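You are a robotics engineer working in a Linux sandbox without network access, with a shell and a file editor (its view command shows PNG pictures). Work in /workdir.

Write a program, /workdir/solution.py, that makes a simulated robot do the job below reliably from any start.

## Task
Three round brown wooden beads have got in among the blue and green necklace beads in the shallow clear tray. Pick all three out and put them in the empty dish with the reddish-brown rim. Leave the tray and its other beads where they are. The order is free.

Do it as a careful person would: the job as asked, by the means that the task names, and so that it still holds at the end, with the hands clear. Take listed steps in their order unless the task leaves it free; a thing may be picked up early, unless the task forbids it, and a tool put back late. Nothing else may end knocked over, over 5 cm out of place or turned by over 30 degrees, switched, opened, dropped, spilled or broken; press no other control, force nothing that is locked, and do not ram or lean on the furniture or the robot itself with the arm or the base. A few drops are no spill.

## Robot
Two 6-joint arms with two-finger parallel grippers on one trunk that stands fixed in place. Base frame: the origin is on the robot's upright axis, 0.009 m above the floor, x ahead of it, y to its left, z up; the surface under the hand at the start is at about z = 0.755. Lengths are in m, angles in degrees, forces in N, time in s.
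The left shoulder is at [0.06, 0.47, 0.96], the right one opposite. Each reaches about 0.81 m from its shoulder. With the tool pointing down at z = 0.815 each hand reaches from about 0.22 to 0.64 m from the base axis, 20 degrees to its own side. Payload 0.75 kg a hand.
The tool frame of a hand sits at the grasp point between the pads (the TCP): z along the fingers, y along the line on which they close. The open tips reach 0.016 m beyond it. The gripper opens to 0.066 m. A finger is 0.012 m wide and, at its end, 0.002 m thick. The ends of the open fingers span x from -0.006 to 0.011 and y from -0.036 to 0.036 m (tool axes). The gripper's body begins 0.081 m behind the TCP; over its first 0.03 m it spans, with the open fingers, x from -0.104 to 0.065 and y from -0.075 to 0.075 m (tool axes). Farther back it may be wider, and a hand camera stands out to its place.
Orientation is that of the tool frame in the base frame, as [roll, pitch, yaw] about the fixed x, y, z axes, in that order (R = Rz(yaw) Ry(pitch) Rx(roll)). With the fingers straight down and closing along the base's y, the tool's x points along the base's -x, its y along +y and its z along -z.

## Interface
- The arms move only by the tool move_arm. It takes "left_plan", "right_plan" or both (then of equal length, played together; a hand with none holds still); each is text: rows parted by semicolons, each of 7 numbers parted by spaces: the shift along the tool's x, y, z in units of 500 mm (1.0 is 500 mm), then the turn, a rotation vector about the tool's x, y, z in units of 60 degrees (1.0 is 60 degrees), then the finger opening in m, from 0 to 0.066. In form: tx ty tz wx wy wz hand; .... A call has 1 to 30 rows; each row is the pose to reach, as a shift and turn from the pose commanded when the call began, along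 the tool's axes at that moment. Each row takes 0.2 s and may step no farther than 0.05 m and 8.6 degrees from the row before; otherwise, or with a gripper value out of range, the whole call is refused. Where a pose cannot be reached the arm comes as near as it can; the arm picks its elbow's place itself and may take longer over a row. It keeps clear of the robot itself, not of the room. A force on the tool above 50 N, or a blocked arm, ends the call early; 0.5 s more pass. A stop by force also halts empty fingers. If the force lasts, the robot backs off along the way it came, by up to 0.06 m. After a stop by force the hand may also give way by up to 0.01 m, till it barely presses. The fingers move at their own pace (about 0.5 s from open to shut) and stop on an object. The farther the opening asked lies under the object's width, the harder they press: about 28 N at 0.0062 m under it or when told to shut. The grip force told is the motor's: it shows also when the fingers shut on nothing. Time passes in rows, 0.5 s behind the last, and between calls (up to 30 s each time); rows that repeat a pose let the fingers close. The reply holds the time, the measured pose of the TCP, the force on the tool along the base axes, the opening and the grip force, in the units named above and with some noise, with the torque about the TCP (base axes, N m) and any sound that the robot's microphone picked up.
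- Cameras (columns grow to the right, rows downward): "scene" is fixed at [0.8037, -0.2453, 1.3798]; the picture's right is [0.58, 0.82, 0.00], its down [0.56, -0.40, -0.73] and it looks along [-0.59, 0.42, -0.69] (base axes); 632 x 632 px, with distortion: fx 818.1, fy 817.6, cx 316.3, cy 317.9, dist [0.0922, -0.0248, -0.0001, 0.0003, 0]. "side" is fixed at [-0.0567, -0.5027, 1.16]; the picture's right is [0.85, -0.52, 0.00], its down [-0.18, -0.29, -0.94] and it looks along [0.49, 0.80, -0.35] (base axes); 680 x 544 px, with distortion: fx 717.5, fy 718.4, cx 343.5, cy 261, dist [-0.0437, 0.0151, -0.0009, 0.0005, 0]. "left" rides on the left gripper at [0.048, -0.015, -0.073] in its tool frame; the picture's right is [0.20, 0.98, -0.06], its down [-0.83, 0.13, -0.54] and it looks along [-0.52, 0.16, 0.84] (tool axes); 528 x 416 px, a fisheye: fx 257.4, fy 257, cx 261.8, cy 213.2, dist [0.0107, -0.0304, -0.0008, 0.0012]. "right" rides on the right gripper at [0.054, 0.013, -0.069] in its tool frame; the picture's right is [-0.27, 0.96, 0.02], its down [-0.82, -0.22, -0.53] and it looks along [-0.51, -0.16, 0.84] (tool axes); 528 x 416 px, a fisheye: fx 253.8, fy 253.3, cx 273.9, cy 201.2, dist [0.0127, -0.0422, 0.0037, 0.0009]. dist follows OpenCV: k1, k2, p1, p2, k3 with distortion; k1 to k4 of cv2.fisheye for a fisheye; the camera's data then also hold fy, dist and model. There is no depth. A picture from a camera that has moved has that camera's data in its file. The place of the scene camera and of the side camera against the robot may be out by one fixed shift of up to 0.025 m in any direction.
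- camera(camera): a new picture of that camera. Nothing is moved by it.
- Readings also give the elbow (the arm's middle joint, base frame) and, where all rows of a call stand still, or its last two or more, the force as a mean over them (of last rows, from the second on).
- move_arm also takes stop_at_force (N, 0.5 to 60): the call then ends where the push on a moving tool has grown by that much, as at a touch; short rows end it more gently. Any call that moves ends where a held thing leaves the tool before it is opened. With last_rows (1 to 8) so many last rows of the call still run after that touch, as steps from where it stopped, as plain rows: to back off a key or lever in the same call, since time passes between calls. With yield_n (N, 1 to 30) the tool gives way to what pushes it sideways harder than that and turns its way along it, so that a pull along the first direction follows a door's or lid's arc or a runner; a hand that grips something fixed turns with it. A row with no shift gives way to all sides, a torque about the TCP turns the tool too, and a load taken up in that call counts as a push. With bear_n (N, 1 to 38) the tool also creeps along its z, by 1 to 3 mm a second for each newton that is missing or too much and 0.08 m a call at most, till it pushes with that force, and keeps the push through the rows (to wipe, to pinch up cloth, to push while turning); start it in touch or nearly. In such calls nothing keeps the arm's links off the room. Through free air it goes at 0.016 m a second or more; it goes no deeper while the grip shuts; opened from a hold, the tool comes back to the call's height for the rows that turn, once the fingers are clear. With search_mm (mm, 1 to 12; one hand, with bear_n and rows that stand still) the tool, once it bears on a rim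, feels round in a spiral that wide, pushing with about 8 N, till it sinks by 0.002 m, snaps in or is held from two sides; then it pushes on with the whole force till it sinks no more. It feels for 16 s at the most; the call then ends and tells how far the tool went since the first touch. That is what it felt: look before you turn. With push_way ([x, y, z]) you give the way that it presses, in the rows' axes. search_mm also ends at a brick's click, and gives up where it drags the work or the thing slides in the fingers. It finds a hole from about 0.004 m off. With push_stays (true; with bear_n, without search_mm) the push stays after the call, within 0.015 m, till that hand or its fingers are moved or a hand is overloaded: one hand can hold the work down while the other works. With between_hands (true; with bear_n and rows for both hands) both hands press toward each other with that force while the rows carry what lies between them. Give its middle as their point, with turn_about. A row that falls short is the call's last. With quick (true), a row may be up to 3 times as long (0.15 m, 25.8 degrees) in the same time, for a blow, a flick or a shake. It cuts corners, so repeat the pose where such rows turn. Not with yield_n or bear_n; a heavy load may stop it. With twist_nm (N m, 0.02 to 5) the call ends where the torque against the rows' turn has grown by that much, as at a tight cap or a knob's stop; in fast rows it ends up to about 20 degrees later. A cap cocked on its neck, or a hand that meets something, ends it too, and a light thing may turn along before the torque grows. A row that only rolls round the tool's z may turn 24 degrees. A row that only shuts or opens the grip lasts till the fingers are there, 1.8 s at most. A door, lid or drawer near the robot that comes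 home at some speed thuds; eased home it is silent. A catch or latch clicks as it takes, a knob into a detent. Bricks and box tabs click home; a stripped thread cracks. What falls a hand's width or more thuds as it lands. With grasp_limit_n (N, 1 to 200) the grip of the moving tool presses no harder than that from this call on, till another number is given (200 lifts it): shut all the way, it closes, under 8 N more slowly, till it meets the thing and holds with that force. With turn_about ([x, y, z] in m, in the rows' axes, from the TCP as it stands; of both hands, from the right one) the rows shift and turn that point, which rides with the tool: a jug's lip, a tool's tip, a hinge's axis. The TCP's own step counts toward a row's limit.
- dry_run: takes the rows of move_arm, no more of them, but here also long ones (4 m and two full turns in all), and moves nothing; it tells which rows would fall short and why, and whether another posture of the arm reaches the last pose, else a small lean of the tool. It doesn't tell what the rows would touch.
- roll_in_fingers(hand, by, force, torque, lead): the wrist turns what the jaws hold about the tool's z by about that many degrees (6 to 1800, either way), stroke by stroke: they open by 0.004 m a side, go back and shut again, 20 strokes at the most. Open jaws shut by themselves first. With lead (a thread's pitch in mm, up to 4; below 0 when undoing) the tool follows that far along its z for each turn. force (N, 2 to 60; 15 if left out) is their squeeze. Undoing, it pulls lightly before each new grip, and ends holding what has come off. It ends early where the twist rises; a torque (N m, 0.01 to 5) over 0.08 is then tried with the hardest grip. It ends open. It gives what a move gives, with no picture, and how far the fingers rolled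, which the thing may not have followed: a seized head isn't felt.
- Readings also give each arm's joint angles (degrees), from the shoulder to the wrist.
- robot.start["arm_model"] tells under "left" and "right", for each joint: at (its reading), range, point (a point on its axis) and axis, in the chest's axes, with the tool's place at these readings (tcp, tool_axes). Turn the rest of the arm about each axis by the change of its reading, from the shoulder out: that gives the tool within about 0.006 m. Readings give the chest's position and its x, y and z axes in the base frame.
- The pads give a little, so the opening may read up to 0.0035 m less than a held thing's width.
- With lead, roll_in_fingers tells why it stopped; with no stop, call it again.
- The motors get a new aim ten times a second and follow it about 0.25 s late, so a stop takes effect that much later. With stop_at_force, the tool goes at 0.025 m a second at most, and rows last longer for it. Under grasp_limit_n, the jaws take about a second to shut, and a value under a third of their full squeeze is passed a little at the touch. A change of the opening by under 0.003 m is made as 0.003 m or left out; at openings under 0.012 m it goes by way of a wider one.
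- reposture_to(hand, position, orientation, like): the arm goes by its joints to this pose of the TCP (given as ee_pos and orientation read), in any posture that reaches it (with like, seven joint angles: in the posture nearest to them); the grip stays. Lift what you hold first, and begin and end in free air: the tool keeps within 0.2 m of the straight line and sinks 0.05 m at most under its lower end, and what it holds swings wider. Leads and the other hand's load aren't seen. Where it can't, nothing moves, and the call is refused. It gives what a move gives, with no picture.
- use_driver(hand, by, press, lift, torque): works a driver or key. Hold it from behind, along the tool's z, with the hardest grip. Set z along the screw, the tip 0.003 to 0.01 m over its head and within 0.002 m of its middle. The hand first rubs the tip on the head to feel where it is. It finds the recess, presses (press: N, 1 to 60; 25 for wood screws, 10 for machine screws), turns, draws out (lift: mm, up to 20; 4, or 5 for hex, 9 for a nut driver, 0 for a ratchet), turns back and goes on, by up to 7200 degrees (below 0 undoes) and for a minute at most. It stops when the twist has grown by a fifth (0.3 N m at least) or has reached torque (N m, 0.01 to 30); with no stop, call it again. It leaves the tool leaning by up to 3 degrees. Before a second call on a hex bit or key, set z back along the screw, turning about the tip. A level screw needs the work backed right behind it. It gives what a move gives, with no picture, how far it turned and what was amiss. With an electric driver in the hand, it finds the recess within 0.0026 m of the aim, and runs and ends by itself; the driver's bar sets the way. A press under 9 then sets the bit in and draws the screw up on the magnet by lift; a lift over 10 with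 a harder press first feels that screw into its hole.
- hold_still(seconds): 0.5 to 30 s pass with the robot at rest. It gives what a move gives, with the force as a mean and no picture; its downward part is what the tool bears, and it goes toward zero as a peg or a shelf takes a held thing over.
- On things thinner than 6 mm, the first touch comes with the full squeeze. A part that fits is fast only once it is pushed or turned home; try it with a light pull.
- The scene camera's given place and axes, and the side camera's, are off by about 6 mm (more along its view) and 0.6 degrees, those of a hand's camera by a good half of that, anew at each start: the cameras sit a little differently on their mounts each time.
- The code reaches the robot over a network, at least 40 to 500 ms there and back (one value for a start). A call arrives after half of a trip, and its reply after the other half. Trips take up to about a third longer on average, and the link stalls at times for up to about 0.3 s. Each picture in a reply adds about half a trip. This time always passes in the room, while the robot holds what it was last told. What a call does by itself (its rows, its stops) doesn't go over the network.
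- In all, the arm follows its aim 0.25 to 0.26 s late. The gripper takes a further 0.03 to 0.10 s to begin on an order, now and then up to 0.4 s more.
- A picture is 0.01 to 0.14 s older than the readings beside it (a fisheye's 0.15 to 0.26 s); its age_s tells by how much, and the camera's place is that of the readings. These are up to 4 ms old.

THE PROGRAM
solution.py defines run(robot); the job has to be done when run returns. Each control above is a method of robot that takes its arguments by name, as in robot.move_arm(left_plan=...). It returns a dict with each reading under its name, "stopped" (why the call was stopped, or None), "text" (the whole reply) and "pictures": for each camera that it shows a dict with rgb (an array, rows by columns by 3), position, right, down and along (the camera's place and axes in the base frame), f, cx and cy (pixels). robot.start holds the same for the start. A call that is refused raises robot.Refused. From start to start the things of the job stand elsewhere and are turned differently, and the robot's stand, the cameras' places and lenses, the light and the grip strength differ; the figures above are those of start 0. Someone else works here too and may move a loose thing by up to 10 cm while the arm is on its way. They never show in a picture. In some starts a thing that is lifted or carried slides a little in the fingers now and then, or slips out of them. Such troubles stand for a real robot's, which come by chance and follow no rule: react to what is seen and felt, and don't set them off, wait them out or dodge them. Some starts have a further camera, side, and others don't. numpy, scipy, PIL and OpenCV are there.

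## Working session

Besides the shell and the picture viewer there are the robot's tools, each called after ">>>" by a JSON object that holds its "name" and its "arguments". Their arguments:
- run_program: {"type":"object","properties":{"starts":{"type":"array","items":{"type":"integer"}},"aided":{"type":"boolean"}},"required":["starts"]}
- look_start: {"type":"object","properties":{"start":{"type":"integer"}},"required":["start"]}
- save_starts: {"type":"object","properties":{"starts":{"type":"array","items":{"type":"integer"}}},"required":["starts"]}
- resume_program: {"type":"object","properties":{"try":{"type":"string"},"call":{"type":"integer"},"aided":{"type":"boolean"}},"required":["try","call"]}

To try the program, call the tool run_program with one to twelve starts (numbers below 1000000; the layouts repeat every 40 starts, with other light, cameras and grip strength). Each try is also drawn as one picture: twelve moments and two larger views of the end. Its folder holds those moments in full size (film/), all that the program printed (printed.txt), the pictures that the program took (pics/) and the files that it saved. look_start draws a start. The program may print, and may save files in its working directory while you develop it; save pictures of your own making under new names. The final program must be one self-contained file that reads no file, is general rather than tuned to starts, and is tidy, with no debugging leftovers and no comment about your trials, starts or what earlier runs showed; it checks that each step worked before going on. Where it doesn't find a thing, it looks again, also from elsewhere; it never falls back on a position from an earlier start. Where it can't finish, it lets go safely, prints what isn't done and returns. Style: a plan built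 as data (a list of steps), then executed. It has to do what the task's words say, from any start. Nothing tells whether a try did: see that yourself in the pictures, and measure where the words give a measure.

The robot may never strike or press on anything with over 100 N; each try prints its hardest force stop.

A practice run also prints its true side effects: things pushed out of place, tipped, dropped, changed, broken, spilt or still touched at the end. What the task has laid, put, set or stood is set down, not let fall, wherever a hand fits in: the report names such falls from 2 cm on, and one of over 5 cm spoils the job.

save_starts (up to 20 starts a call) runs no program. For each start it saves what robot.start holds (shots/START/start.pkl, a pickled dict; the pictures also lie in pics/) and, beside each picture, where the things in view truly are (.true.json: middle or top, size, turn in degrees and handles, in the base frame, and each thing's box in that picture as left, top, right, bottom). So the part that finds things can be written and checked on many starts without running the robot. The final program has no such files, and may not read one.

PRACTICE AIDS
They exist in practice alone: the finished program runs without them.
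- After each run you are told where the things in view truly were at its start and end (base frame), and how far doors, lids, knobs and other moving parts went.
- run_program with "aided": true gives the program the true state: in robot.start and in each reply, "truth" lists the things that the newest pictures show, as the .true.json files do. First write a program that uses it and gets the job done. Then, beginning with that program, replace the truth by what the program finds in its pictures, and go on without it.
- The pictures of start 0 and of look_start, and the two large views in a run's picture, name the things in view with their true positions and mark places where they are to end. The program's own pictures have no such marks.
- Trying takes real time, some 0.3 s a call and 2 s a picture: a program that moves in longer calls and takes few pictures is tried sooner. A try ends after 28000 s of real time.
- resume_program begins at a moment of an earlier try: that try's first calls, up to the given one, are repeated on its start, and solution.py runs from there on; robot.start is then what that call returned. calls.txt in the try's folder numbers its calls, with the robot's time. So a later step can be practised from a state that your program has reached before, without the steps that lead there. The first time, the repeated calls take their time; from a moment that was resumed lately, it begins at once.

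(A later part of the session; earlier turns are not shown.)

>>> {"name": "run_program", "arguments": {"starts": [740001,741204,742407,743610,744813,746016,747231,748432,749634,750835,752037,753238]}}

```text
start 740001: the program ran to its end; ended at 329 s after 171 calls; force stops 0; side effects: none; picture: runs/038_start740001/film.png
truly, at the start (base frame, m): wooden bead middle [0.454, 0.02, 0.704], turned 59.0 degrees; sorting dish top [0.344, -0.18, 0.698], turned 127.0 degrees; wooden bead middle [0.475, -0.015, 0.704], turned -178.0 degrees; wooden bead middle [0.453, -0.02, 0.704], turned -178.0 degrees; bead tray middle [0.465, -0.002, 0.702], turned -161.0 degrees; faceted bead middle [0.426, -0.339, 0.7], turned -104.0 degrees; pearl bead middle [0.415, -0.315, 0.699], turned -20.0 degrees; bead box middle [0.404, -0.333, 0.707], turned -104.0 degrees; pearl bead middle [0.412, -0.306, 0.699], turned 7.0 degrees; pearl bead middle [0.409, -0.32, 0.699], turned -94.0 degrees; pearl bead middle [0.408, -0.328, 0.699], turned 44.0 degrees; crystal bead middle [0.421, -0.352, 0.699], turned -104.0 degrees; faceted bead middle [0.406, -0.298, 0.7], turned -30.0 degrees; speckled bead middle [0.4, -0.325, 0.7], turned 7.0 degrees; pearl bead middle [0.404, -0.307, 0.699], turned 54.0 degrees; crystal bead middle [0.402, -0.316, 0.699], turned 44.0 degrees
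truly, at the end (base frame, m): wooden bead middle [0.367, -0.169, 0.706], turned 6.0 degrees; sorting dish top [0.353, -0.181, 0.698], turned 128.0 degrees; wooden bead middle [0.343, -0.173, 0.706], turned 146.0 degrees; wooden bead middle [0.334, -0.198, 0.706], turned 85.0 degrees; bead tray middle [0.465, -0.002, 0.702], turned -161.0 degrees; lid middle [0.541, 0.584, 0.853], turned -87.0 degrees; power key of the scale middle [0.418, 0.352, 0.713], slid to -0.0 (shut 0.0, open 0.001); arm of the pliers middle [0.42, -0.546, 0.699], turned to 0.0 degrees (shut 0.0, open 30.0); leaf of the tweezers middle [0.442, -0.494, 0.699], turned to -0.0 degrees (shut 0.0, open 5.0); tweezers middle [0.449, -0.498, 0.699], turned 7.0 degrees; small crystal bead middle [0.401, -0.363, 0.698], turned -104.0 degrees; pearl bead middle [0.415, -0.366, 0.699], turned -104.0 degrees; faceted bead middle [0.378, -0.33, 0.7], turned -30.0 degrees; bead scale middle [0.475, 0.359, 0.705], turned -45.0 degrees; pearl bead middle [0.387, -0.335, 0.699], turned 17.0 degrees; bottle of distilled water middle [0.541, 0.584, 0.776], turned -87.0 degrees
truly, parts that move: power key of the scale slides from 0 (shut) to 1 (open) mm: -0 at the start, -0 to -0 on the way, -0 at the end; arm of the pliers turns from 0 (shut) to 30 (open) degrees: 0 at the start, 0 to 0 on the way, 0 at the end; leaf of the tweezers turns from 0 (shut) to 5 (open) degrees: -0 at the start, -0 to -0 on the way, -0 at the end
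Done: all three wooden beads lie in the dish.

start 741204: the program ran to its end; ended at 335 s after 164 calls; force stops 0; side effects: none; picture: runs/038_start741204/film.png
truly, at the start (base frame, m): wooden bead middle [0.667, 0.123, 0.796], turned 11.0 degrees; sorting dish top [0.458, -0.067, 0.789], turned 42.0 degrees; wooden bead middle [0.651, 0.081, 0.796], turned 130.0 degrees; wooden bead middle [0.632, 0.097, 0.796], turned 130.0 degrees; bead tray middle [0.656, 0.099, 0.793], turned 147.0 degrees; sorting dish middle [0.458, -0.067, 0.798], turned 42.0 degrees; large pearl bead middle [0.563, 0.26, 0.795], turned 0.0 degrees; large pearl bead middle [0.568, 0.282, 0.795], turned -37.0 degrees; large pearl bead middle [0.572, 0.27, 0.795], turned 74.0 degrees; pearl dish middle [0.578, 0.272, 0.798], turned -111.0 degrees; large pearl bead middle [0.576, 0.292, 0.795], turned 0.0 degrees; large pearl bead middle [0.58, 0.28, 0.795], turned -138.0 degrees; large pearl bead middle [0.585, 0.267, 0.795], turned -175.0 degrees; large pearl bead middle [0.588, 0.255, 0.795], turned 148.0 degrees; large pearl bead middle [0.589, 0.29, 0.795], turned -74.0 degrees; large pearl bead middle [0.593, 0.278, 0.795], turned -37.0 degrees
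truly, at the end (base frame, m): wooden bead middle [0.444, -0.059, 0.798], turned -84.0 degrees; sorting dish top [0.463, -0.071, 0.789], turned 41.0 degrees; wooden bead middle [0.486, -0.069, 0.798], turned 148.0 degrees; wooden bead middle [0.458, -0.09, 0.798], turned 145.0 degrees; bead tray middle [0.656, 0.099, 0.793], turned 147.0 degrees; power key of the scale middle [0.564, 0.52, 0.805], slid to -0.0 (shut 0.0, open 0.002); tare key of the scale middle [0.62, 0.467, 0.805], slid to -0.0 (shut 0.0, open 0.002); lid middle [0.591, 0.775, 0.968], turned -56.0 degrees; large pearl bead middle [0.568, 0.282, 0.795], turned -37.0 degrees; large pearl bead middle [0.576, 0.292, 0.795], turned 0.0 degrees
truly, parts that move: power key of the scale slides from 0 (shut) to 2 (open) mm: -0 at the start, -0 to -0 on the way, -0 at the end; tare key of the scale slides from 0 (shut) to 2 (open) mm: -0 at the start, -0 to -0 on the way, -0 at the end
lower: stopped in row 6 (left hand): the held thing left the tool; the commanded pose is now the measured one
Done: all three wooden beads lie in the dish.

start 742407: the program ran to its end; ended at 227 s after 113 calls; force stops 0; side effects: none; picture: runs/038_start742407/film.png
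truly, at the start (base frame, m): wooden bead middle [0.772, 0.266, 0.809], turned 93.0 degrees; sorting dish top [0.482, 0.067, 0.803], turned -92.0 degrees; wooden bead middle [0.729, 0.255, 0.809], turned -165.0 degrees; wooden bead middle [0.717, 0.286, 0.809], turned 109.0 degrees; bead tray middle [0.746, 0.262, 0.807], turned 93.0 degrees; sorting dish middle [0.482, 0.067, 0.812], turned -92.0 degrees; crystal bead middle [0.6, -0.063, 0.804], turned 1.0 degrees; faceted bead middle [0.608, -0.053, 0.805], turned 38.0 degrees; speckled bead middle [0.608, -0.072, 0.805], turned 112.0 degrees; pearl bead middle [0.609, -0.063, 0.804], turned -100.0 degrees; pearl bead middle [0.616, -0.067, 0.804], turned -174.0 degrees; pearl bead middle [0.617, -0.059, 0.804], turned 122.0 degrees; pearl bead middle [0.618, -0.05, 0.804], turned 75.0 degrees; crystal bead middle [0.624, -0.064, 0.804], turned 112.0 degrees; oval bead middle [0.628, -0.082, 0.807], turned 1.0 degrees; pearl bead middle [0.629, -0.05, 0.804], turned 48.0 degrees
truly, at the end (base frame, m): wooden bead middle [0.772, 0.266, 0.809], turned 93.0 degrees; sorting dish top [0.482, 0.067, 0.803], turned -92.0 degrees; wooden bead middle [0.729, 0.255, 0.809], turned -165.0 degrees; wooden bead middle [0.717, 0.286, 0.809], turned 109.0 degrees; bead tray middle [0.746, 0.262, 0.807], turned 93.0 degrees; tare key of the scale middle [0.509, 0.574, 0.819], slid to -0.0 (shut 0.0, open 0.002); power key of the scale middle [0.501, 0.649, 0.819], slid to -0.0 (shut 0.0, open 0.002); bead scale middle [0.554, 0.616, 0.811], turned -84.0 degrees
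truly, parts that move: tare key of the scale slides from 0 (shut) to 2 (open) mm: -0 at the start, -0 to -0 on the way, -0 at the end; power key of the scale slides from 0 (shut) to 2 (open) mm: -0 at the start, -0 to -0 on the way, -0 at the end; arm of the pliers turns from 0 (shut) to 30 (open) degrees: 0 at the start, 0 to 0 on the way, 0 at the end; leaf of the tweezers turns from 0 (shut) to 5 (open) degrees: -0 at the start, -0 to -0 on the way, -0 at the end
locate: the dish is not in sight
locate: the dish is not in sight
locate: the dish is not in sight
locate: the dish is not in sight
locate: the dish is not in sight
locate: the dish is not in sight
locate: the dish is not in sight
locate: the dish is not in sight
locate: the dish is not in sight
locate: the dish is not in sight
locate: the dish is not in sight
locate: the dish is not in sight
locate: the dish is not in sight
locate: the dish is not in sight
locate: the dish is not in sight
inspect the dish: the hand camera does not see the dish
Not done: 3 of the wooden beads are not in the dish.

start 743610: the program ran to its end; ended at 285 s after 157 calls; force stops 0; side effects: none; picture: runs/038_start743610/film.png
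truly, at the start (base frame, m): wooden bead middle [0.559, -0.022, 0.765], turned 104.0 degrees; sorting dish top [0.277, -0.135, 0.759], turned 158.0 degrees; wooden bead middle [0.53, -0.049, 0.765], turned 104.0 degrees; wooden bead middle [0.521, -0.029, 0.765], turned 104.0 degrees; bead tray middle [0.54, -0.037, 0.762], turned 121.0 degrees; sorting dish middle [0.277, -0.135, 0.768], turned 158.0 degrees; beading line middle [0.524, -0.104, 0.758]; pearl bead middle [0.537, -0.128, 0.759], turned 60.0 degrees; crystal bead middle [0.542, -0.133, 0.759], turned 49.0 degrees; pearl bead middle [0.548, -0.137, 0.759], turned 79.0 degrees; flower pendant middle [0.545, -0.199, 0.76], turned -91.0 degrees; oval bead middle [0.552, -0.179, 0.761], turned -4.0 degrees; faceted bead middle [0.554, -0.169, 0.761], turned -19.0 degrees; faceted bead middle [0.467, -0.346, 0.762], turned -70.0 degrees; faceted bead middle [0.557, -0.16, 0.761], turned -13.0 degrees; speckled bead middle [0.556, -0.141, 0.76], turned 39.0 degrees
truly, at the end (base frame, m): wooden bead middle [0.284, -0.115, 0.769], turned 137.0 degrees; sorting dish top [0.28, -0.13, 0.759], turned 158.0 degrees; wooden bead middle [0.288, -0.15, 0.769], turned 105.0 degrees; wooden bead middle [0.254, -0.132, 0.769], turned 92.0 degrees; bead tray middle [0.54, -0.037, 0.762], turned 121.0 degrees; lid middle [0.581, 0.592, 0.939], turned -66.0 degrees; tweezers middle [0.509, -0.479, 0.761], turned -30.0 degrees; leaf of the tweezers middle [0.505, -0.472, 0.761], turned to -0.0 degrees (shut 0.0, open 5.0); pearl bead middle [0.471, -0.355, 0.761], turned -23.0 degrees; faceted bead middle [0.467, -0.346, 0.762], turned -70.0 degrees; bead box middle [0.484, -0.364, 0.77], turned -144.0 degrees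; crystal bead middle [0.478, -0.358, 0.761], turned -33.0 degrees; oval bead middle [0.477, -0.349, 0.764], turned -107.0 degrees; faceted bead middle [0.497, -0.382, 0.762], turned -144.0 degrees; small crystal bead middle [0.484, -0.363, 0.759], turned 4.0 degrees; arm of the pliers middle [0.507, -0.552, 0.76], turned to 0.0 degrees (shut 0.0, open 30.0)
truly, parts that move: power key of the scale slides from 0 (shut) to 1 (open) mm: -0 at the start, -0 to -0 on the way, -0 at the end; tare key of the scale slides from 0 (shut) to 1 (open) mm: -0 at the start, -0 to -0 on the way, -0 at the end; leaf of the tweezers turns from 0 (shut) to 5 (open) degrees: -0 at the start, -0 to -0 on the way, -0 at the end; arm of the pliers turns from 0 (shut) to 30 (open) degrees: 0 at the start, 0 to 0 on the way, 0 at the end
Done: all three wooden beads lie in the dish.

start 744813: the program ran to its end; ended at 313 s after 175 calls; force stops 0; side effects: none; picture: runs/038_start744813/film.png
truly, at the start (base frame, m): wooden bead middle [0.287, 0.096, 0.723], turned -42.0 degrees; sorting dish top [0.414, 0.388, 0.718], turned 134.0 degrees; wooden bead middle [0.249, 0.109, 0.723], turned -75.0 degrees; wooden bead middle [0.257, 0.137, 0.723], turned -103.0 degrees; bead tray middle [0.265, 0.105, 0.721], turned 58.0 degrees; faceted bead middle [0.269, 0.065, 0.72], turned 81.0 degrees; small crystal bead middle [0.267, 0.101, 0.717], turned 44.0 degrees; small crystal bead middle [0.261, 0.1, 0.717], turned 88.0 degrees; small crystal bead middle [0.275, 0.106, 0.717], turned 48.0 degrees; speckled bead middle [0.299, 0.115, 0.72], turned -41.0 degrees; small crystal bead middle [0.285, 0.11, 0.717], turned 48.0 degrees; small crystal bead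 middle [0.241, 0.098, 0.717], turned 59.0 degrees; small crystal bead middle [0.274, 0.114, 0.717], turned 63.0 degrees; pearl bead middle [0.307, 0.118, 0.719], turned 49.0 degrees; speckled bead middle [0.303, 0.126, 0.72], turned -10.0 degrees; crystal bead middle [0.288, 0.128, 0.719], turned 54.0 degrees
truly, at the end (base frame, m): wooden bead middle [0.429, 0.4, 0.726], turned -11.0 degrees; sorting dish top [0.417, 0.389, 0.718], turned 135.0 degrees; wooden bead middle [0.4, 0.398, 0.726], turned -100.0 degrees; wooden bead middle [0.417, 0.373, 0.726], turned -87.0 degrees; bead tray middle [0.265, 0.105, 0.721], turned 58.0 degrees; crystal bead middle [0.337, 0.407, 0.718], turned -79.0 degrees; large pearl bead middle [0.207, 0.444, 0.723], turned 132.0 degrees; large pearl bead middle [0.199, 0.453, 0.723], turned 58.0 degrees; large pearl bead middle [0.203, 0.433, 0.723], turned -53.0 degrees; large pearl bead middle [0.196, 0.442, 0.723], turned -16.0 degrees; large pearl bead middle [0.199, 0.422, 0.723], turned 169.0 degrees; large pearl bead middle [0.188, 0.451, 0.723], turned -53.0 degrees; large pearl bead middle [0.192, 0.431, 0.723], turned -154.0 degrees; resin pendant middle [0.373, 0.536, 0.717], turned -73.0 degrees; start key of the ultraviolet lamp middle [0.365, 0.677, 0.784], slid to -0.0 (shut 0.0, open 0.001); large pearl bead middle [0.184, 0.44, 0.723], turned -117.0 degrees
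truly, parts that move: start key of the ultraviolet lamp slides from 0 (shut) to 1 (open) mm: -0 at the start, -0 to -0 on the way, -0 at the end
Done: all three wooden beads lie in the dish.

start 746016: the program ran to its end; ended at 283 s after 157 calls; force stops 0; side effects: none; picture: runs/038_start746016/film.png
truly, at the start (base frame, m): wooden bead middle [0.481, -0.017, 0.707], turned -26.0 degrees; sorting dish top [0.359, -0.064, 0.701], turned -72.0 degrees; wooden bead middle [0.479, 0.024, 0.707], turned -158.0 degrees; wooden bead middle [0.51, 0.021, 0.707], turned 96.0 degrees; bead tray middle [0.481, 0.008, 0.705], turned -9.0 degrees; sorting dish middle [0.359, -0.064, 0.709], turned -72.0 degrees; large pearl bead middle [0.465, 0.183, 0.707], turned -10.0 degrees; large pearl bead middle [0.474, 0.19, 0.707], turned 64.0 degrees; large pearl bead middle [0.472, 0.202, 0.707], turned -47.0 degrees; large pearl bead middle [0.486, 0.174, 0.707], turned 138.0 degrees; large pearl bead middle [0.485, 0.186, 0.707], turned 175.0 degrees; pearl dish middle [0.479, 0.191, 0.709], turned -121.0 degrees; small crystal bead middle [0.465, 0.027, 0.701], turned -9.0 degrees; large pearl bead middle [0.483, 0.198, 0.707], turned -148.0 degrees; large pearl bead middle [0.481, 0.209, 0.707], turned -10.0 degrees; faceted bead middle [0.444, -0.012, 0.704], turned 13.0 degrees
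truly, at the end (base frame, m): wooden bead middle [0.355, -0.058, 0.71], turned 16.0 degrees; sorting dish top [0.362, -0.07, 0.701], turned -72.0 degrees; wooden bead middle [0.351, -0.091, 0.71], turned -147.0 degrees; wooden bead middle [0.381, -0.075, 0.709], turned 129.0 degrees; bead tray middle [0.481, 0.008, 0.705], turned -9.0 degrees; lid middle [0.492, 0.62, 0.862], turned -44.0 degrees; bottle of distilled water middle [0.492, 0.62, 0.782], turned -44.0 degrees; tweezers middle [0.502, -0.509, 0.703], turned -32.0 degrees; leaf of the tweezers middle [0.499, -0.501, 0.703], turned to -0.0 degrees (shut 0.0, open 5.0); bead box middle [0.508, -0.353, 0.711], turned -97.0 degrees; arm of the pliers middle [0.522, -0.562, 0.702], turned to -0.0 degrees (shut 0.0, open 30.0); chain-nose pliers middle [0.528, -0.592, 0.702], turned -20.0 degrees
truly, parts that move: leaf of the tweezers turns from 0 (shut) to 5 (open) degrees: -0 at the start, -0 to -0 on the way, -0 at the end; power key of the scale slides from 0 (shut) to 1 (open) mm: -0 at the start, -0 to -0 on the way, -0 at the end; tare key of the scale slides from 0 (shut) to 1 (open) mm: -0 at the start, -0 to -0 on the way, -0 at the end; arm of the pliers turns from 0 (shut) to 30 (open) degrees: -0 at the start, -0 to -0 on the way, -0 at the end
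Done: all three wooden beads lie in the dish.

start 747231: the program ran to its end; ended at 301 s after 164 calls; force stops 0; side effects: none; picture: runs/038_start747231/film.png
truly, at the start (base frame, m): wooden bead middle [0.549, 0.117, 0.748], turned -153.0 degrees; sorting dish top [0.323, -0.117, 0.743], turned -113.0 degrees; wooden bead middle [0.589, 0.109, 0.748], turned 79.0 degrees; wooden bead middle [0.578, 0.089, 0.748], turned -78.0 degrees; bead tray middle [0.573, 0.11, 0.746], turned -113.0 degrees; large pearl bead middle [0.442, 0.324, 0.748], turned -8.0 degrees; large pearl bead middle [0.464, 0.316, 0.748], turned 140.0 degrees; large pearl bead middle [0.451, 0.331, 0.748], turned 66.0 degrees; large pearl bead middle [0.463, 0.327, 0.748], turned 177.0 degrees; large pearl bead middle [0.474, 0.323, 0.748], turned -82.0 degrees; large pearl bead middle [0.46, 0.339, 0.748], turned -146.0 degrees; large pearl bead middle [0.449, 0.342, 0.748], turned -45.0 degrees; large pearl bead middle [0.471, 0.335, 0.748], turned -45.0 degrees; pearl dish middle [0.456, 0.332, 0.751], turned -119.0 degrees; large pearl bead middle [0.482, 0.331, 0.748], turned 103.0 degrees; large pearl bead middle [0.457, 0.35, 0.748], turned -8.0 degrees
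truly, at the end (base frame, m): wooden bead middle [0.346, -0.125, 0.751], turned 176.0 degrees; sorting dish top [0.324, -0.121, 0.743], turned -113.0 degrees; wooden bead middle [0.318, -0.11, 0.751], turned 78.0 degrees; wooden bead middle [0.313, -0.14, 0.751], turned -61.0 degrees; bead tray middle [0.573, 0.11, 0.746], turned -113.0 degrees; tare key of the scale middle [0.43, 0.468, 0.757], slid to -0.0 (shut 0.0, open 0.001); arm of the pliers middle [0.407, -0.429, 0.743], turned to 0.0 degrees (shut 0.0, open 30.0); chain-nose pliers middle [0.437, -0.44, 0.743], turned 37.0 degrees; bead scale middle [0.487, 0.476, 0.75], turned -119.0 degrees; large pearl bead middle [0.449, 0.342, 0.748], turned -45.0 degrees; large pearl bead middle [0.457, 0.35, 0.748], turned -8.0 degrees; large pearl bead middle [0.442, 0.324, 0.748], turned -8.0 degrees; large pearl bead middle [0.451, 0.331, 0.748], turned 66.0 degrees; large pearl bead middle [0.46, 0.339, 0.748], turned -146.0 degrees; large pearl bead middle [0.469, 0.347, 0.748], turned -82.0 degrees; pearl dish middle [0.456, 0.332, 0.751], turned -119.0 degrees
truly, parts that move: arm of the pliers turns from 0 (shut) to 30 (open) degrees: 0 at the start, 0 to 0 on the way, 0 at the end; tare key of the scale slides from 0 (shut) to 1 (open) mm: -0 at the start, -0 to -0 on the way, -0 at the end
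Done: all three wooden beads lie in the dish.

start 748432: the program ran to its end; ended at 310 s after 164 calls; force stops 0; side effects: none; picture: runs/038_start748432/film.png
truly, at the start (base frame, m): wooden bead middle [0.539, 0.199, 0.736], turned 179.0 degrees; sorting dish top [0.375, -0.142, 0.73], turned 166.0 degrees; wooden bead middle [0.559, 0.16, 0.736], turned -178.0 degrees; wooden bead middle [0.521, 0.143, 0.736], turned -73.0 degrees; bead tray middle [0.549, 0.175, 0.734], turned -164.0 degrees; sorting dish middle [0.375, -0.142, 0.738], turned 166.0 degrees; large pearl bead middle [0.441, 0.28, 0.736], turned -45.0 degrees; large pearl bead middle [0.45, 0.288, 0.736], turned -8.0 degrees; large pearl bead middle [0.443, 0.268, 0.736], turned 66.0 degrees; large pearl bead middle [0.452, 0.276, 0.736], turned -146.0 degrees; large pearl bead middle [0.433, 0.26, 0.736], turned -8.0 degrees; large pearl bead middle [0.462, 0.284, 0.736], turned -82.0 degrees; pearl dish middle [0.449, 0.269, 0.738], turned -119.0 degrees; large pearl bead middle [0.455, 0.264, 0.736], turned 177.0 degrees; large pearl bead middle [0.464, 0.272, 0.736], turned -45.0 degrees; large pearl bead middle [0.474, 0.28, 0.736], turned 29.0 degrees
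truly, at the end (base frame, m): wooden bead middle [0.389, -0.152, 0.739], turned -178.0 degrees; sorting dish top [0.375, -0.144, 0.73], turned 166.0 degrees; wooden bead middle [0.363, -0.169, 0.739], turned 162.0 degrees; wooden bead middle [0.377, -0.123, 0.739], turned -143.0 degrees; bead tray middle [0.547, 0.176, 0.734], turned -164.0 degrees; power key of the scale middle [0.368, 0.501, 0.746], slid to -0.0 (shut 0.0, open 0.002); tare key of the scale middle [0.389, 0.43, 0.746], slid to -0.0 (shut 0.0, open 0.002); bead scale middle [0.425, 0.479, 0.738], turned -74.0 degrees; tweezers middle [0.511, -0.377, 0.731], turned -17.0 degrees; leaf of the tweezers middle [0.507, -0.371, 0.731], turned to -0.0 degrees (shut 0.0, open 5.0); large pearl bead middle [0.45, 0.288, 0.736], turned -8.0 degrees; large pearl bead middle [0.441, 0.28, 0.736], turned -45.0 degrees; large pearl bead middle [0.462, 0.284, 0.736], turned -82.0 degrees; large pearl bead middle [0.452, 0.276, 0.736], turned -146.0 degrees; large pearl bead middle [0.443, 0.268, 0.736], turned 66.0 degrees; pearl bead middle [0.477, -0.302, 0.731], turned -136.0 degrees
truly, parts that move: leaf of the tweezers turns from 0 (shut) to 5 (open) degrees: -0 at the start, -0 to -0 on the way, -0 at the end; power key of the scale slides from 0 (shut) to 2 (open) mm: -0 at the start, -0 to -0 on the way, -0 at the end; tare key of the scale slides from 0 (shut) to 2 (open) mm: -0 at the start, -0 to -0 on the way, -0 at the end
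Done: all three wooden beads lie in the dish.

start 749634: the program ran to its end; ended at 283 s after 162 calls; force stops 0; side effects: none; picture: runs/038_start749634/film.png
truly, at the start (base frame, m): wooden bead middle [0.539, 0.037, 0.875], turned -156.0 degrees; sorting dish top [0.416, -0.027, 0.869], turned 2.0 degrees; wooden bead middle [0.573, 0.068, 0.875], turned 33.0 degrees; wooden bead middle [0.592, 0.042, 0.875], turned -28.0 degrees; bead tray middle [0.561, 0.054, 0.872], turned -60.0 degrees; sorting dish middle [0.416, -0.027, 0.879], turned 2.0 degrees; faceted bead middle [0.518, 0.071, 0.871], turned -37.0 degrees; large pearl bead middle [0.552, 0.192, 0.875], turned 8.0 degrees; large pearl bead middle [0.553, 0.214, 0.875], turned -29.0 degrees; large pearl bead middle [0.56, 0.202, 0.875], turned 82.0 degrees; large pearl bead middle [0.56, 0.225, 0.875], turned 8.0 degrees; pearl dish middle [0.565, 0.205, 0.879], turned -103.0 degrees; large pearl bead middle [0.566, 0.214, 0.875], turned -130.0 degrees; large pearl bead middle [0.573, 0.202, 0.875], turned -167.0 degrees; large pearl bead middle [0.577, 0.19, 0.875], turned 156.0 degrees; large pearl bead middle [0.573, 0.225, 0.875], turned -66.0 degrees
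truly, at the end (base frame, m): wooden bead middle [0.404, -0.017, 0.879], turned -53.0 degrees; sorting dish top [0.417, -0.028, 0.869], turned 3.0 degrees; wooden bead middle [0.439, -0.025, 0.879], turned -2.0 degrees; wooden bead middle [0.406, -0.05, 0.879], turned -81.0 degrees; bead tray middle [0.561, 0.054, 0.872], turned -60.0 degrees; power key of the scale middle [0.541, 0.417, 0.885], slid to -0.0 (shut 0.0, open 0.002); tare key of the scale middle [0.533, 0.34, 0.885], slid to -0.0 (shut 0.0, open 0.002); bead box middle [0.554, -0.392, 0.88], turned -63.0 degrees; bead scale middle [0.587, 0.374, 0.876], turned -96.0 degrees
truly, parts that move: power key of the scale slides from 0 (shut) to 2 (open) mm: -0 at the start, -0 to -0 on the way, -0 at the end; tare key of the scale slides from 0 (shut) to 2 (open) mm: -0 at the start, -0 to -0 on the way, -0 at the end
Done: all three wooden beads lie in the dish.

start 750835: the program ran to its end; ended at 340 s after 164 calls; force stops 0; side effects: none; picture: runs/038_start750835/film.png
truly, at the start (base frame, m): wooden bead middle [0.567, 0.074, 0.753], turned -97.0 degrees; sorting dish top [0.334, -0.184, 0.747], turned 113.0 degrees; wooden bead middle [0.585, 0.035, 0.753], turned -122.0 degrees; wooden bead middle [0.551, 0.022, 0.753], turned 38.0 degrees; bead tray middle [0.576, 0.05, 0.751], turned -167.0 degrees; sorting dish middle [0.334, -0.184, 0.756], turned 113.0 degrees; flower pendant middle [0.519, -0.193, 0.748], turned -92.0 degrees; oval bead middle [0.527, -0.17, 0.749], turned -6.0 degrees; small crystal bead middle [0.502, -0.103, 0.746], turned 36.0 degrees; faceted bead middle [0.531, -0.159, 0.749], turned -20.0 degrees; small crystal bead middle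 [0.506, -0.107, 0.746], turned 61.0 degrees; pearl bead middle [0.512, -0.112, 0.747], turned 18.0 degrees; crystal bead middle [0.517, -0.119, 0.747], turned 52.0 degrees; faceted bead middle [0.533, -0.149, 0.749], turned -15.0 degrees; beading line middle [0.497, -0.088, 0.745]; pearl bead middle [0.524, -0.124, 0.747], turned 68.0 degrees
truly, at the end (base frame, m): wooden bead middle [0.328, -0.171, 0.756], turned -86.0 degrees; sorting dish top [0.336, -0.19, 0.747], turned 113.0 degrees; wooden bead middle [0.323, -0.206, 0.756], turned -137.0 degrees; wooden bead middle [0.346, -0.189, 0.756], turned 62.0 degrees; bead tray middle [0.576, 0.05, 0.751], turned -167.0 degrees; power key of the scale middle [0.428, 0.406, 0.763], slid to -0.0 (shut 0.0, open 0.002); leaf of the tweezers middle [0.455, -0.497, 0.748], turned to -0.0 degrees (shut 0.0, open 5.0); tweezers middle [0.464, -0.497, 0.748], turned 40.0 degrees; tare key of the scale middle [0.457, 0.338, 0.763], slid to -0.0 (shut 0.0, open 0.002); bead scale middle [0.487, 0.391, 0.755], turned -67.0 degrees; arm of the pliers middle [0.51, -0.563, 0.747], turned to 0.0 degrees (shut 0.0, open 30.0); oval bead middle [0.522, -0.366, 0.751], turned -30.0 degrees; chain-nose pliers middle [0.527, -0.591, 0.748], turned 0.0 degrees; speckled bead middle [0.532, -0.358, 0.749], turned 44.0 degrees; bead box middle [0.54, -0.363, 0.757], turned -67.0 degrees; sorting dish middle [0.336, -0.19, 0.756], turned 113.0 degrees
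truly, parts that move: tare key of the scale slides from 0 (shut) to 2 (open) mm: -0 at the start, -0 to -0 on the way, -0 at the end; leaf of the tweezers turns from 0 (shut) to 5 (open) degrees: -0 at the start, -0 to -0 on the way, -0 at the end; arm of the pliers turns from 0 (shut) to 30 (open) degrees: 0 at the start, 0 to 0 on the way, 0 at the end; power key of the scale slides from 0 (shut) to 2 (open) mm: -0 at the start, -0 to -0 on the way, -0 at the end
Done: all three wooden beads lie in the dish.

start 752037: the program ran to its end; ended at 299 s after 182 calls; force stops 0; side effects: none; picture: runs/038_start752037/film.png
truly, at the start (base frame, m): wooden bead middle [0.49, 0.04, 0.765], turned 75.0 degrees; sorting dish top [0.319, -0.021, 0.759], turned -128.0 degrees; wooden bead middle [0.45, 0.021, 0.765], turned 88.0 degrees; wooden bead middle [0.435, 0.054, 0.765], turned 95.0 degrees; bead tray middle [0.465, 0.03, 0.762], turned 104.0 degrees; sorting dish middle [0.319, -0.021, 0.767], turned -128.0 degrees; small crystal bead middle [0.484, -0.086, 0.758], turned 36.0 degrees; pearl bead middle [0.502, -0.09, 0.759], turned 178.0 degrees; pearl bead middle [0.51, -0.106, 0.759], turned -137.0 degrees; small crystal bead middle [0.467, 0.024, 0.758], turned 134.0 degrees; speckled bead middle [0.516, -0.113, 0.76], turned 28.0 degrees; faceted bead middle [0.511, -0.144, 0.76], turned -18.0 degrees; oval bead middle [0.508, -0.155, 0.761], turned -7.0 degrees; faceted bead middle [0.514, -0.134, 0.76], turned -18.0 degrees; beading line middle [0.513, -0.061, 0.758]; speckled bead middle [0.517, -0.124, 0.76], turned -6.0 degrees
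truly, at the end (base frame, m): wooden bead middle [0.338, -0.016, 0.768], turned -1.0 degrees; sorting dish top [0.322, -0.027, 0.759], turned -127.0 degrees; wooden bead middle [0.307, -0.037, 0.767], turned 151.0 degrees; wooden bead middle [0.304, -0.01, 0.767], turned 14.0 degrees; bead tray middle [0.463, 0.035, 0.762], turned 104.0 degrees; tweezers middle [0.399, -0.477, 0.76], turned -6.0 degrees; leaf of the tweezers middle [0.393, -0.47, 0.76], turned to -0.0 degrees (shut 0.0, open 5.0); faceted bead middle [0.414, -0.361, 0.761], turned 22.0 degrees; oval bead middle [0.417, -0.349, 0.763], turned -15.0 degrees; speckled bead middle [0.4, -0.334, 0.761], turned 96.0 degrees; pearl bead middle [0.407, -0.342, 0.76], turned 133.0 degrees; crystal bead middle [0.427, -0.348, 0.76], turned 59.0 degrees; speckled bead middle [0.424, -0.338, 0.761], turned 59.0 degrees; bead box middle [0.434, -0.341, 0.769], turned -52.0 degrees; crystal bead middle [0.418, -0.33, 0.76], turned 96.0 degrees; pearl bead middle [0.412, -0.324, 0.76], turned 106.0 degrees
truly, parts that move: leaf of the tweezers turns from 0 (shut) to 5 (open) degrees: -0 at the start, -0 to -0 on the way, -0 at the end; tare key of the scale slides from 0 (shut) to 2 (open) mm: -0 at the start, -0 to -0 on the way, -0 at the end
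Done: all three wooden beads lie in the dish.

start 753238: the program ran to its end; ended at 288 s after 158 calls; force stops 0; side effects: none; picture: runs/038_start753238/film.png
truly, at the start (base frame, m): wooden bead middle [0.323, -0.077, 0.76], turned 87.0 degrees; sorting dish top [0.636, 0.069, 0.754], turned -100.0 degrees; wooden bead middle [0.325, -0.039, 0.76], turned -57.0 degrees; wooden bead middle [0.345, -0.046, 0.76], turned -154.0 degrees; bead tray middle [0.326, -0.054, 0.757], turned -14.0 degrees; speckled bead middle [0.356, -0.084, 0.756], turned -83.0 degrees; speckled bead middle [0.345, -0.084, 0.756], turned -113.0 degrees; crystal bead middle [0.353, -0.069, 0.756], turned -18.0 degrees; faceted bead middle [0.289, -0.07, 0.756], turned 8.0 degrees; pearl bead middle [0.52, -0.239, 0.755], turned -148.0 degrees; oval bead middle [0.52, -0.263, 0.758], turned -47.0 degrees; small crystal bead middle [0.312, -0.035, 0.754], turned -14.0 degrees; pearl bead middle [0.522, -0.247, 0.755], turned 138.0 degrees; faceted bead middle [0.527, -0.232, 0.756], turned -10.0 degrees; pearl bead middle [0.528, -0.242, 0.755], turned 74.0 degrees; crystal bead middle [0.529, -0.25, 0.756], turned 64.0 degrees
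truly, at the end (base frame, m): wooden bead middle [0.627, 0.073, 0.763], turned 155.0 degrees; sorting dish top [0.635, 0.068, 0.754], turned -100.0 degrees; wooden bead middle [0.648, 0.071, 0.763], turned -14.0 degrees; wooden bead middle [0.637, 0.042, 0.763], turned -172.0 degrees; bead tray middle [0.326, -0.054, 0.757], turned -14.0 degrees; power key of the scale middle [0.449, 0.447, 0.768], slid to -0.0 (shut 0.0, open 0.001); leaf of the tweezers middle [0.465, -0.409, 0.756], turned to -0.0 degrees (shut 0.0, open 5.0); tweezers middle [0.473, -0.409, 0.756], turned 36.0 degrees; tare key of the scale middle [0.472, 0.384, 0.768], slid to -0.0 (shut 0.0, open 0.001); chain-nose pliers middle [0.495, -0.506, 0.755], turned -38.0 degrees; arm of the pliers middle [0.498, -0.478, 0.754], turned to -0.0 degrees (shut 0.0, open 30.0); bead scale middle [0.502, 0.43, 0.761], turned -70.0 degrees; large pearl bead middle [0.49, 0.257, 0.76], turned 4.0 degrees; large pearl bead middle [0.483, 0.248, 0.76], turned -33.0 degrees; polishing cloth middle [0.538, -0.632, 0.752], its own corners [[0.455, -0.559, 0.756], [0.462, -0.718, 0.751], [0.624, -0.708, 0.753], [0.613, -0.544, 0.751]], 96% lying open; large pearl bead middle [0.501, 0.256, 0.76], turned -70.0 degrees
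truly, parts that move: leaf of the tweezers turns from 0 (shut) to 5 (open) degrees: -0 at the start, -0 to -0 on the way, -0 at the end; arm of the pliers turns from 0 (shut) to 30 (open) degrees: -0 at the start, -0 to -0 on the way, -0 at the end; power key of the scale slides from 0 (shut) to 1 (open) mm: -0 at the start, -0 to -0 on the way, -0 at the end; tare key of the scale slides from 0 (shut) to 1 (open) mm: -0 at the start, -0 to -0 on the way, -0 at the end
Done: all three wooden beads lie in the dish.
```

```bash
cd /workdir; ls runs/038_start742407 runs/038_start742407/pics | head -60; cat runs/038_start742407/printed.txt | head -30; wc -l solution.py
```

```text
runs/038_start742407:
calls.txt
film
film.png
pics
printed.txt
solution.py

runs/038_start742407/pics:
000_left.json
000_left.png
000_right.json
000_right.png
000_scene.json
000_scene.png
000_side.json
000_side.png
006_scene.json
006_scene.png
007_right.json
007_right.png
008_left.json
008_left.png
009_side.json
009_side.png
013_scene.json
013_scene.png
014_right.json
014_right.png
015_left.json
015_left.png
016_side.json
016_side.png
020_scene.json
020_scene.png
021_right.json
021_right.png
022_left.json
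022_left.png
023_side.json
023_side.png
027_scene.json
027_scene.png
028_right.json
028_right.png
029_left.json
029_left.png
030_side.json
030_side.png
034_scene.json
034_scene.png
035_right.json
035_right.png
036_left.json
036_left.png
037_side.json
037_side.png
041_scene.json
041_scene.png
042_right.json
locate: the dish is not in sight
locate: the dish is not in sight
locate: the dish is not in sight
locate: the dish is not in sight
locate: the dish is not in sight
locate: the dish is not in sight
locate: the dish is not in sight
locate: the dish is not in sight
locate: the dish is not in sight
locate: the dish is not in sight
locate: the dish is not in sight
locate: the dish is not in sight
locate: the dish is not in sight
locate: the dish is not in sight
locate: the dish is not in sight
inspect the dish: the hand camera does not see the dish
Not done: 3 of the wooden beads are not in the dish.
1356 solution.py
```

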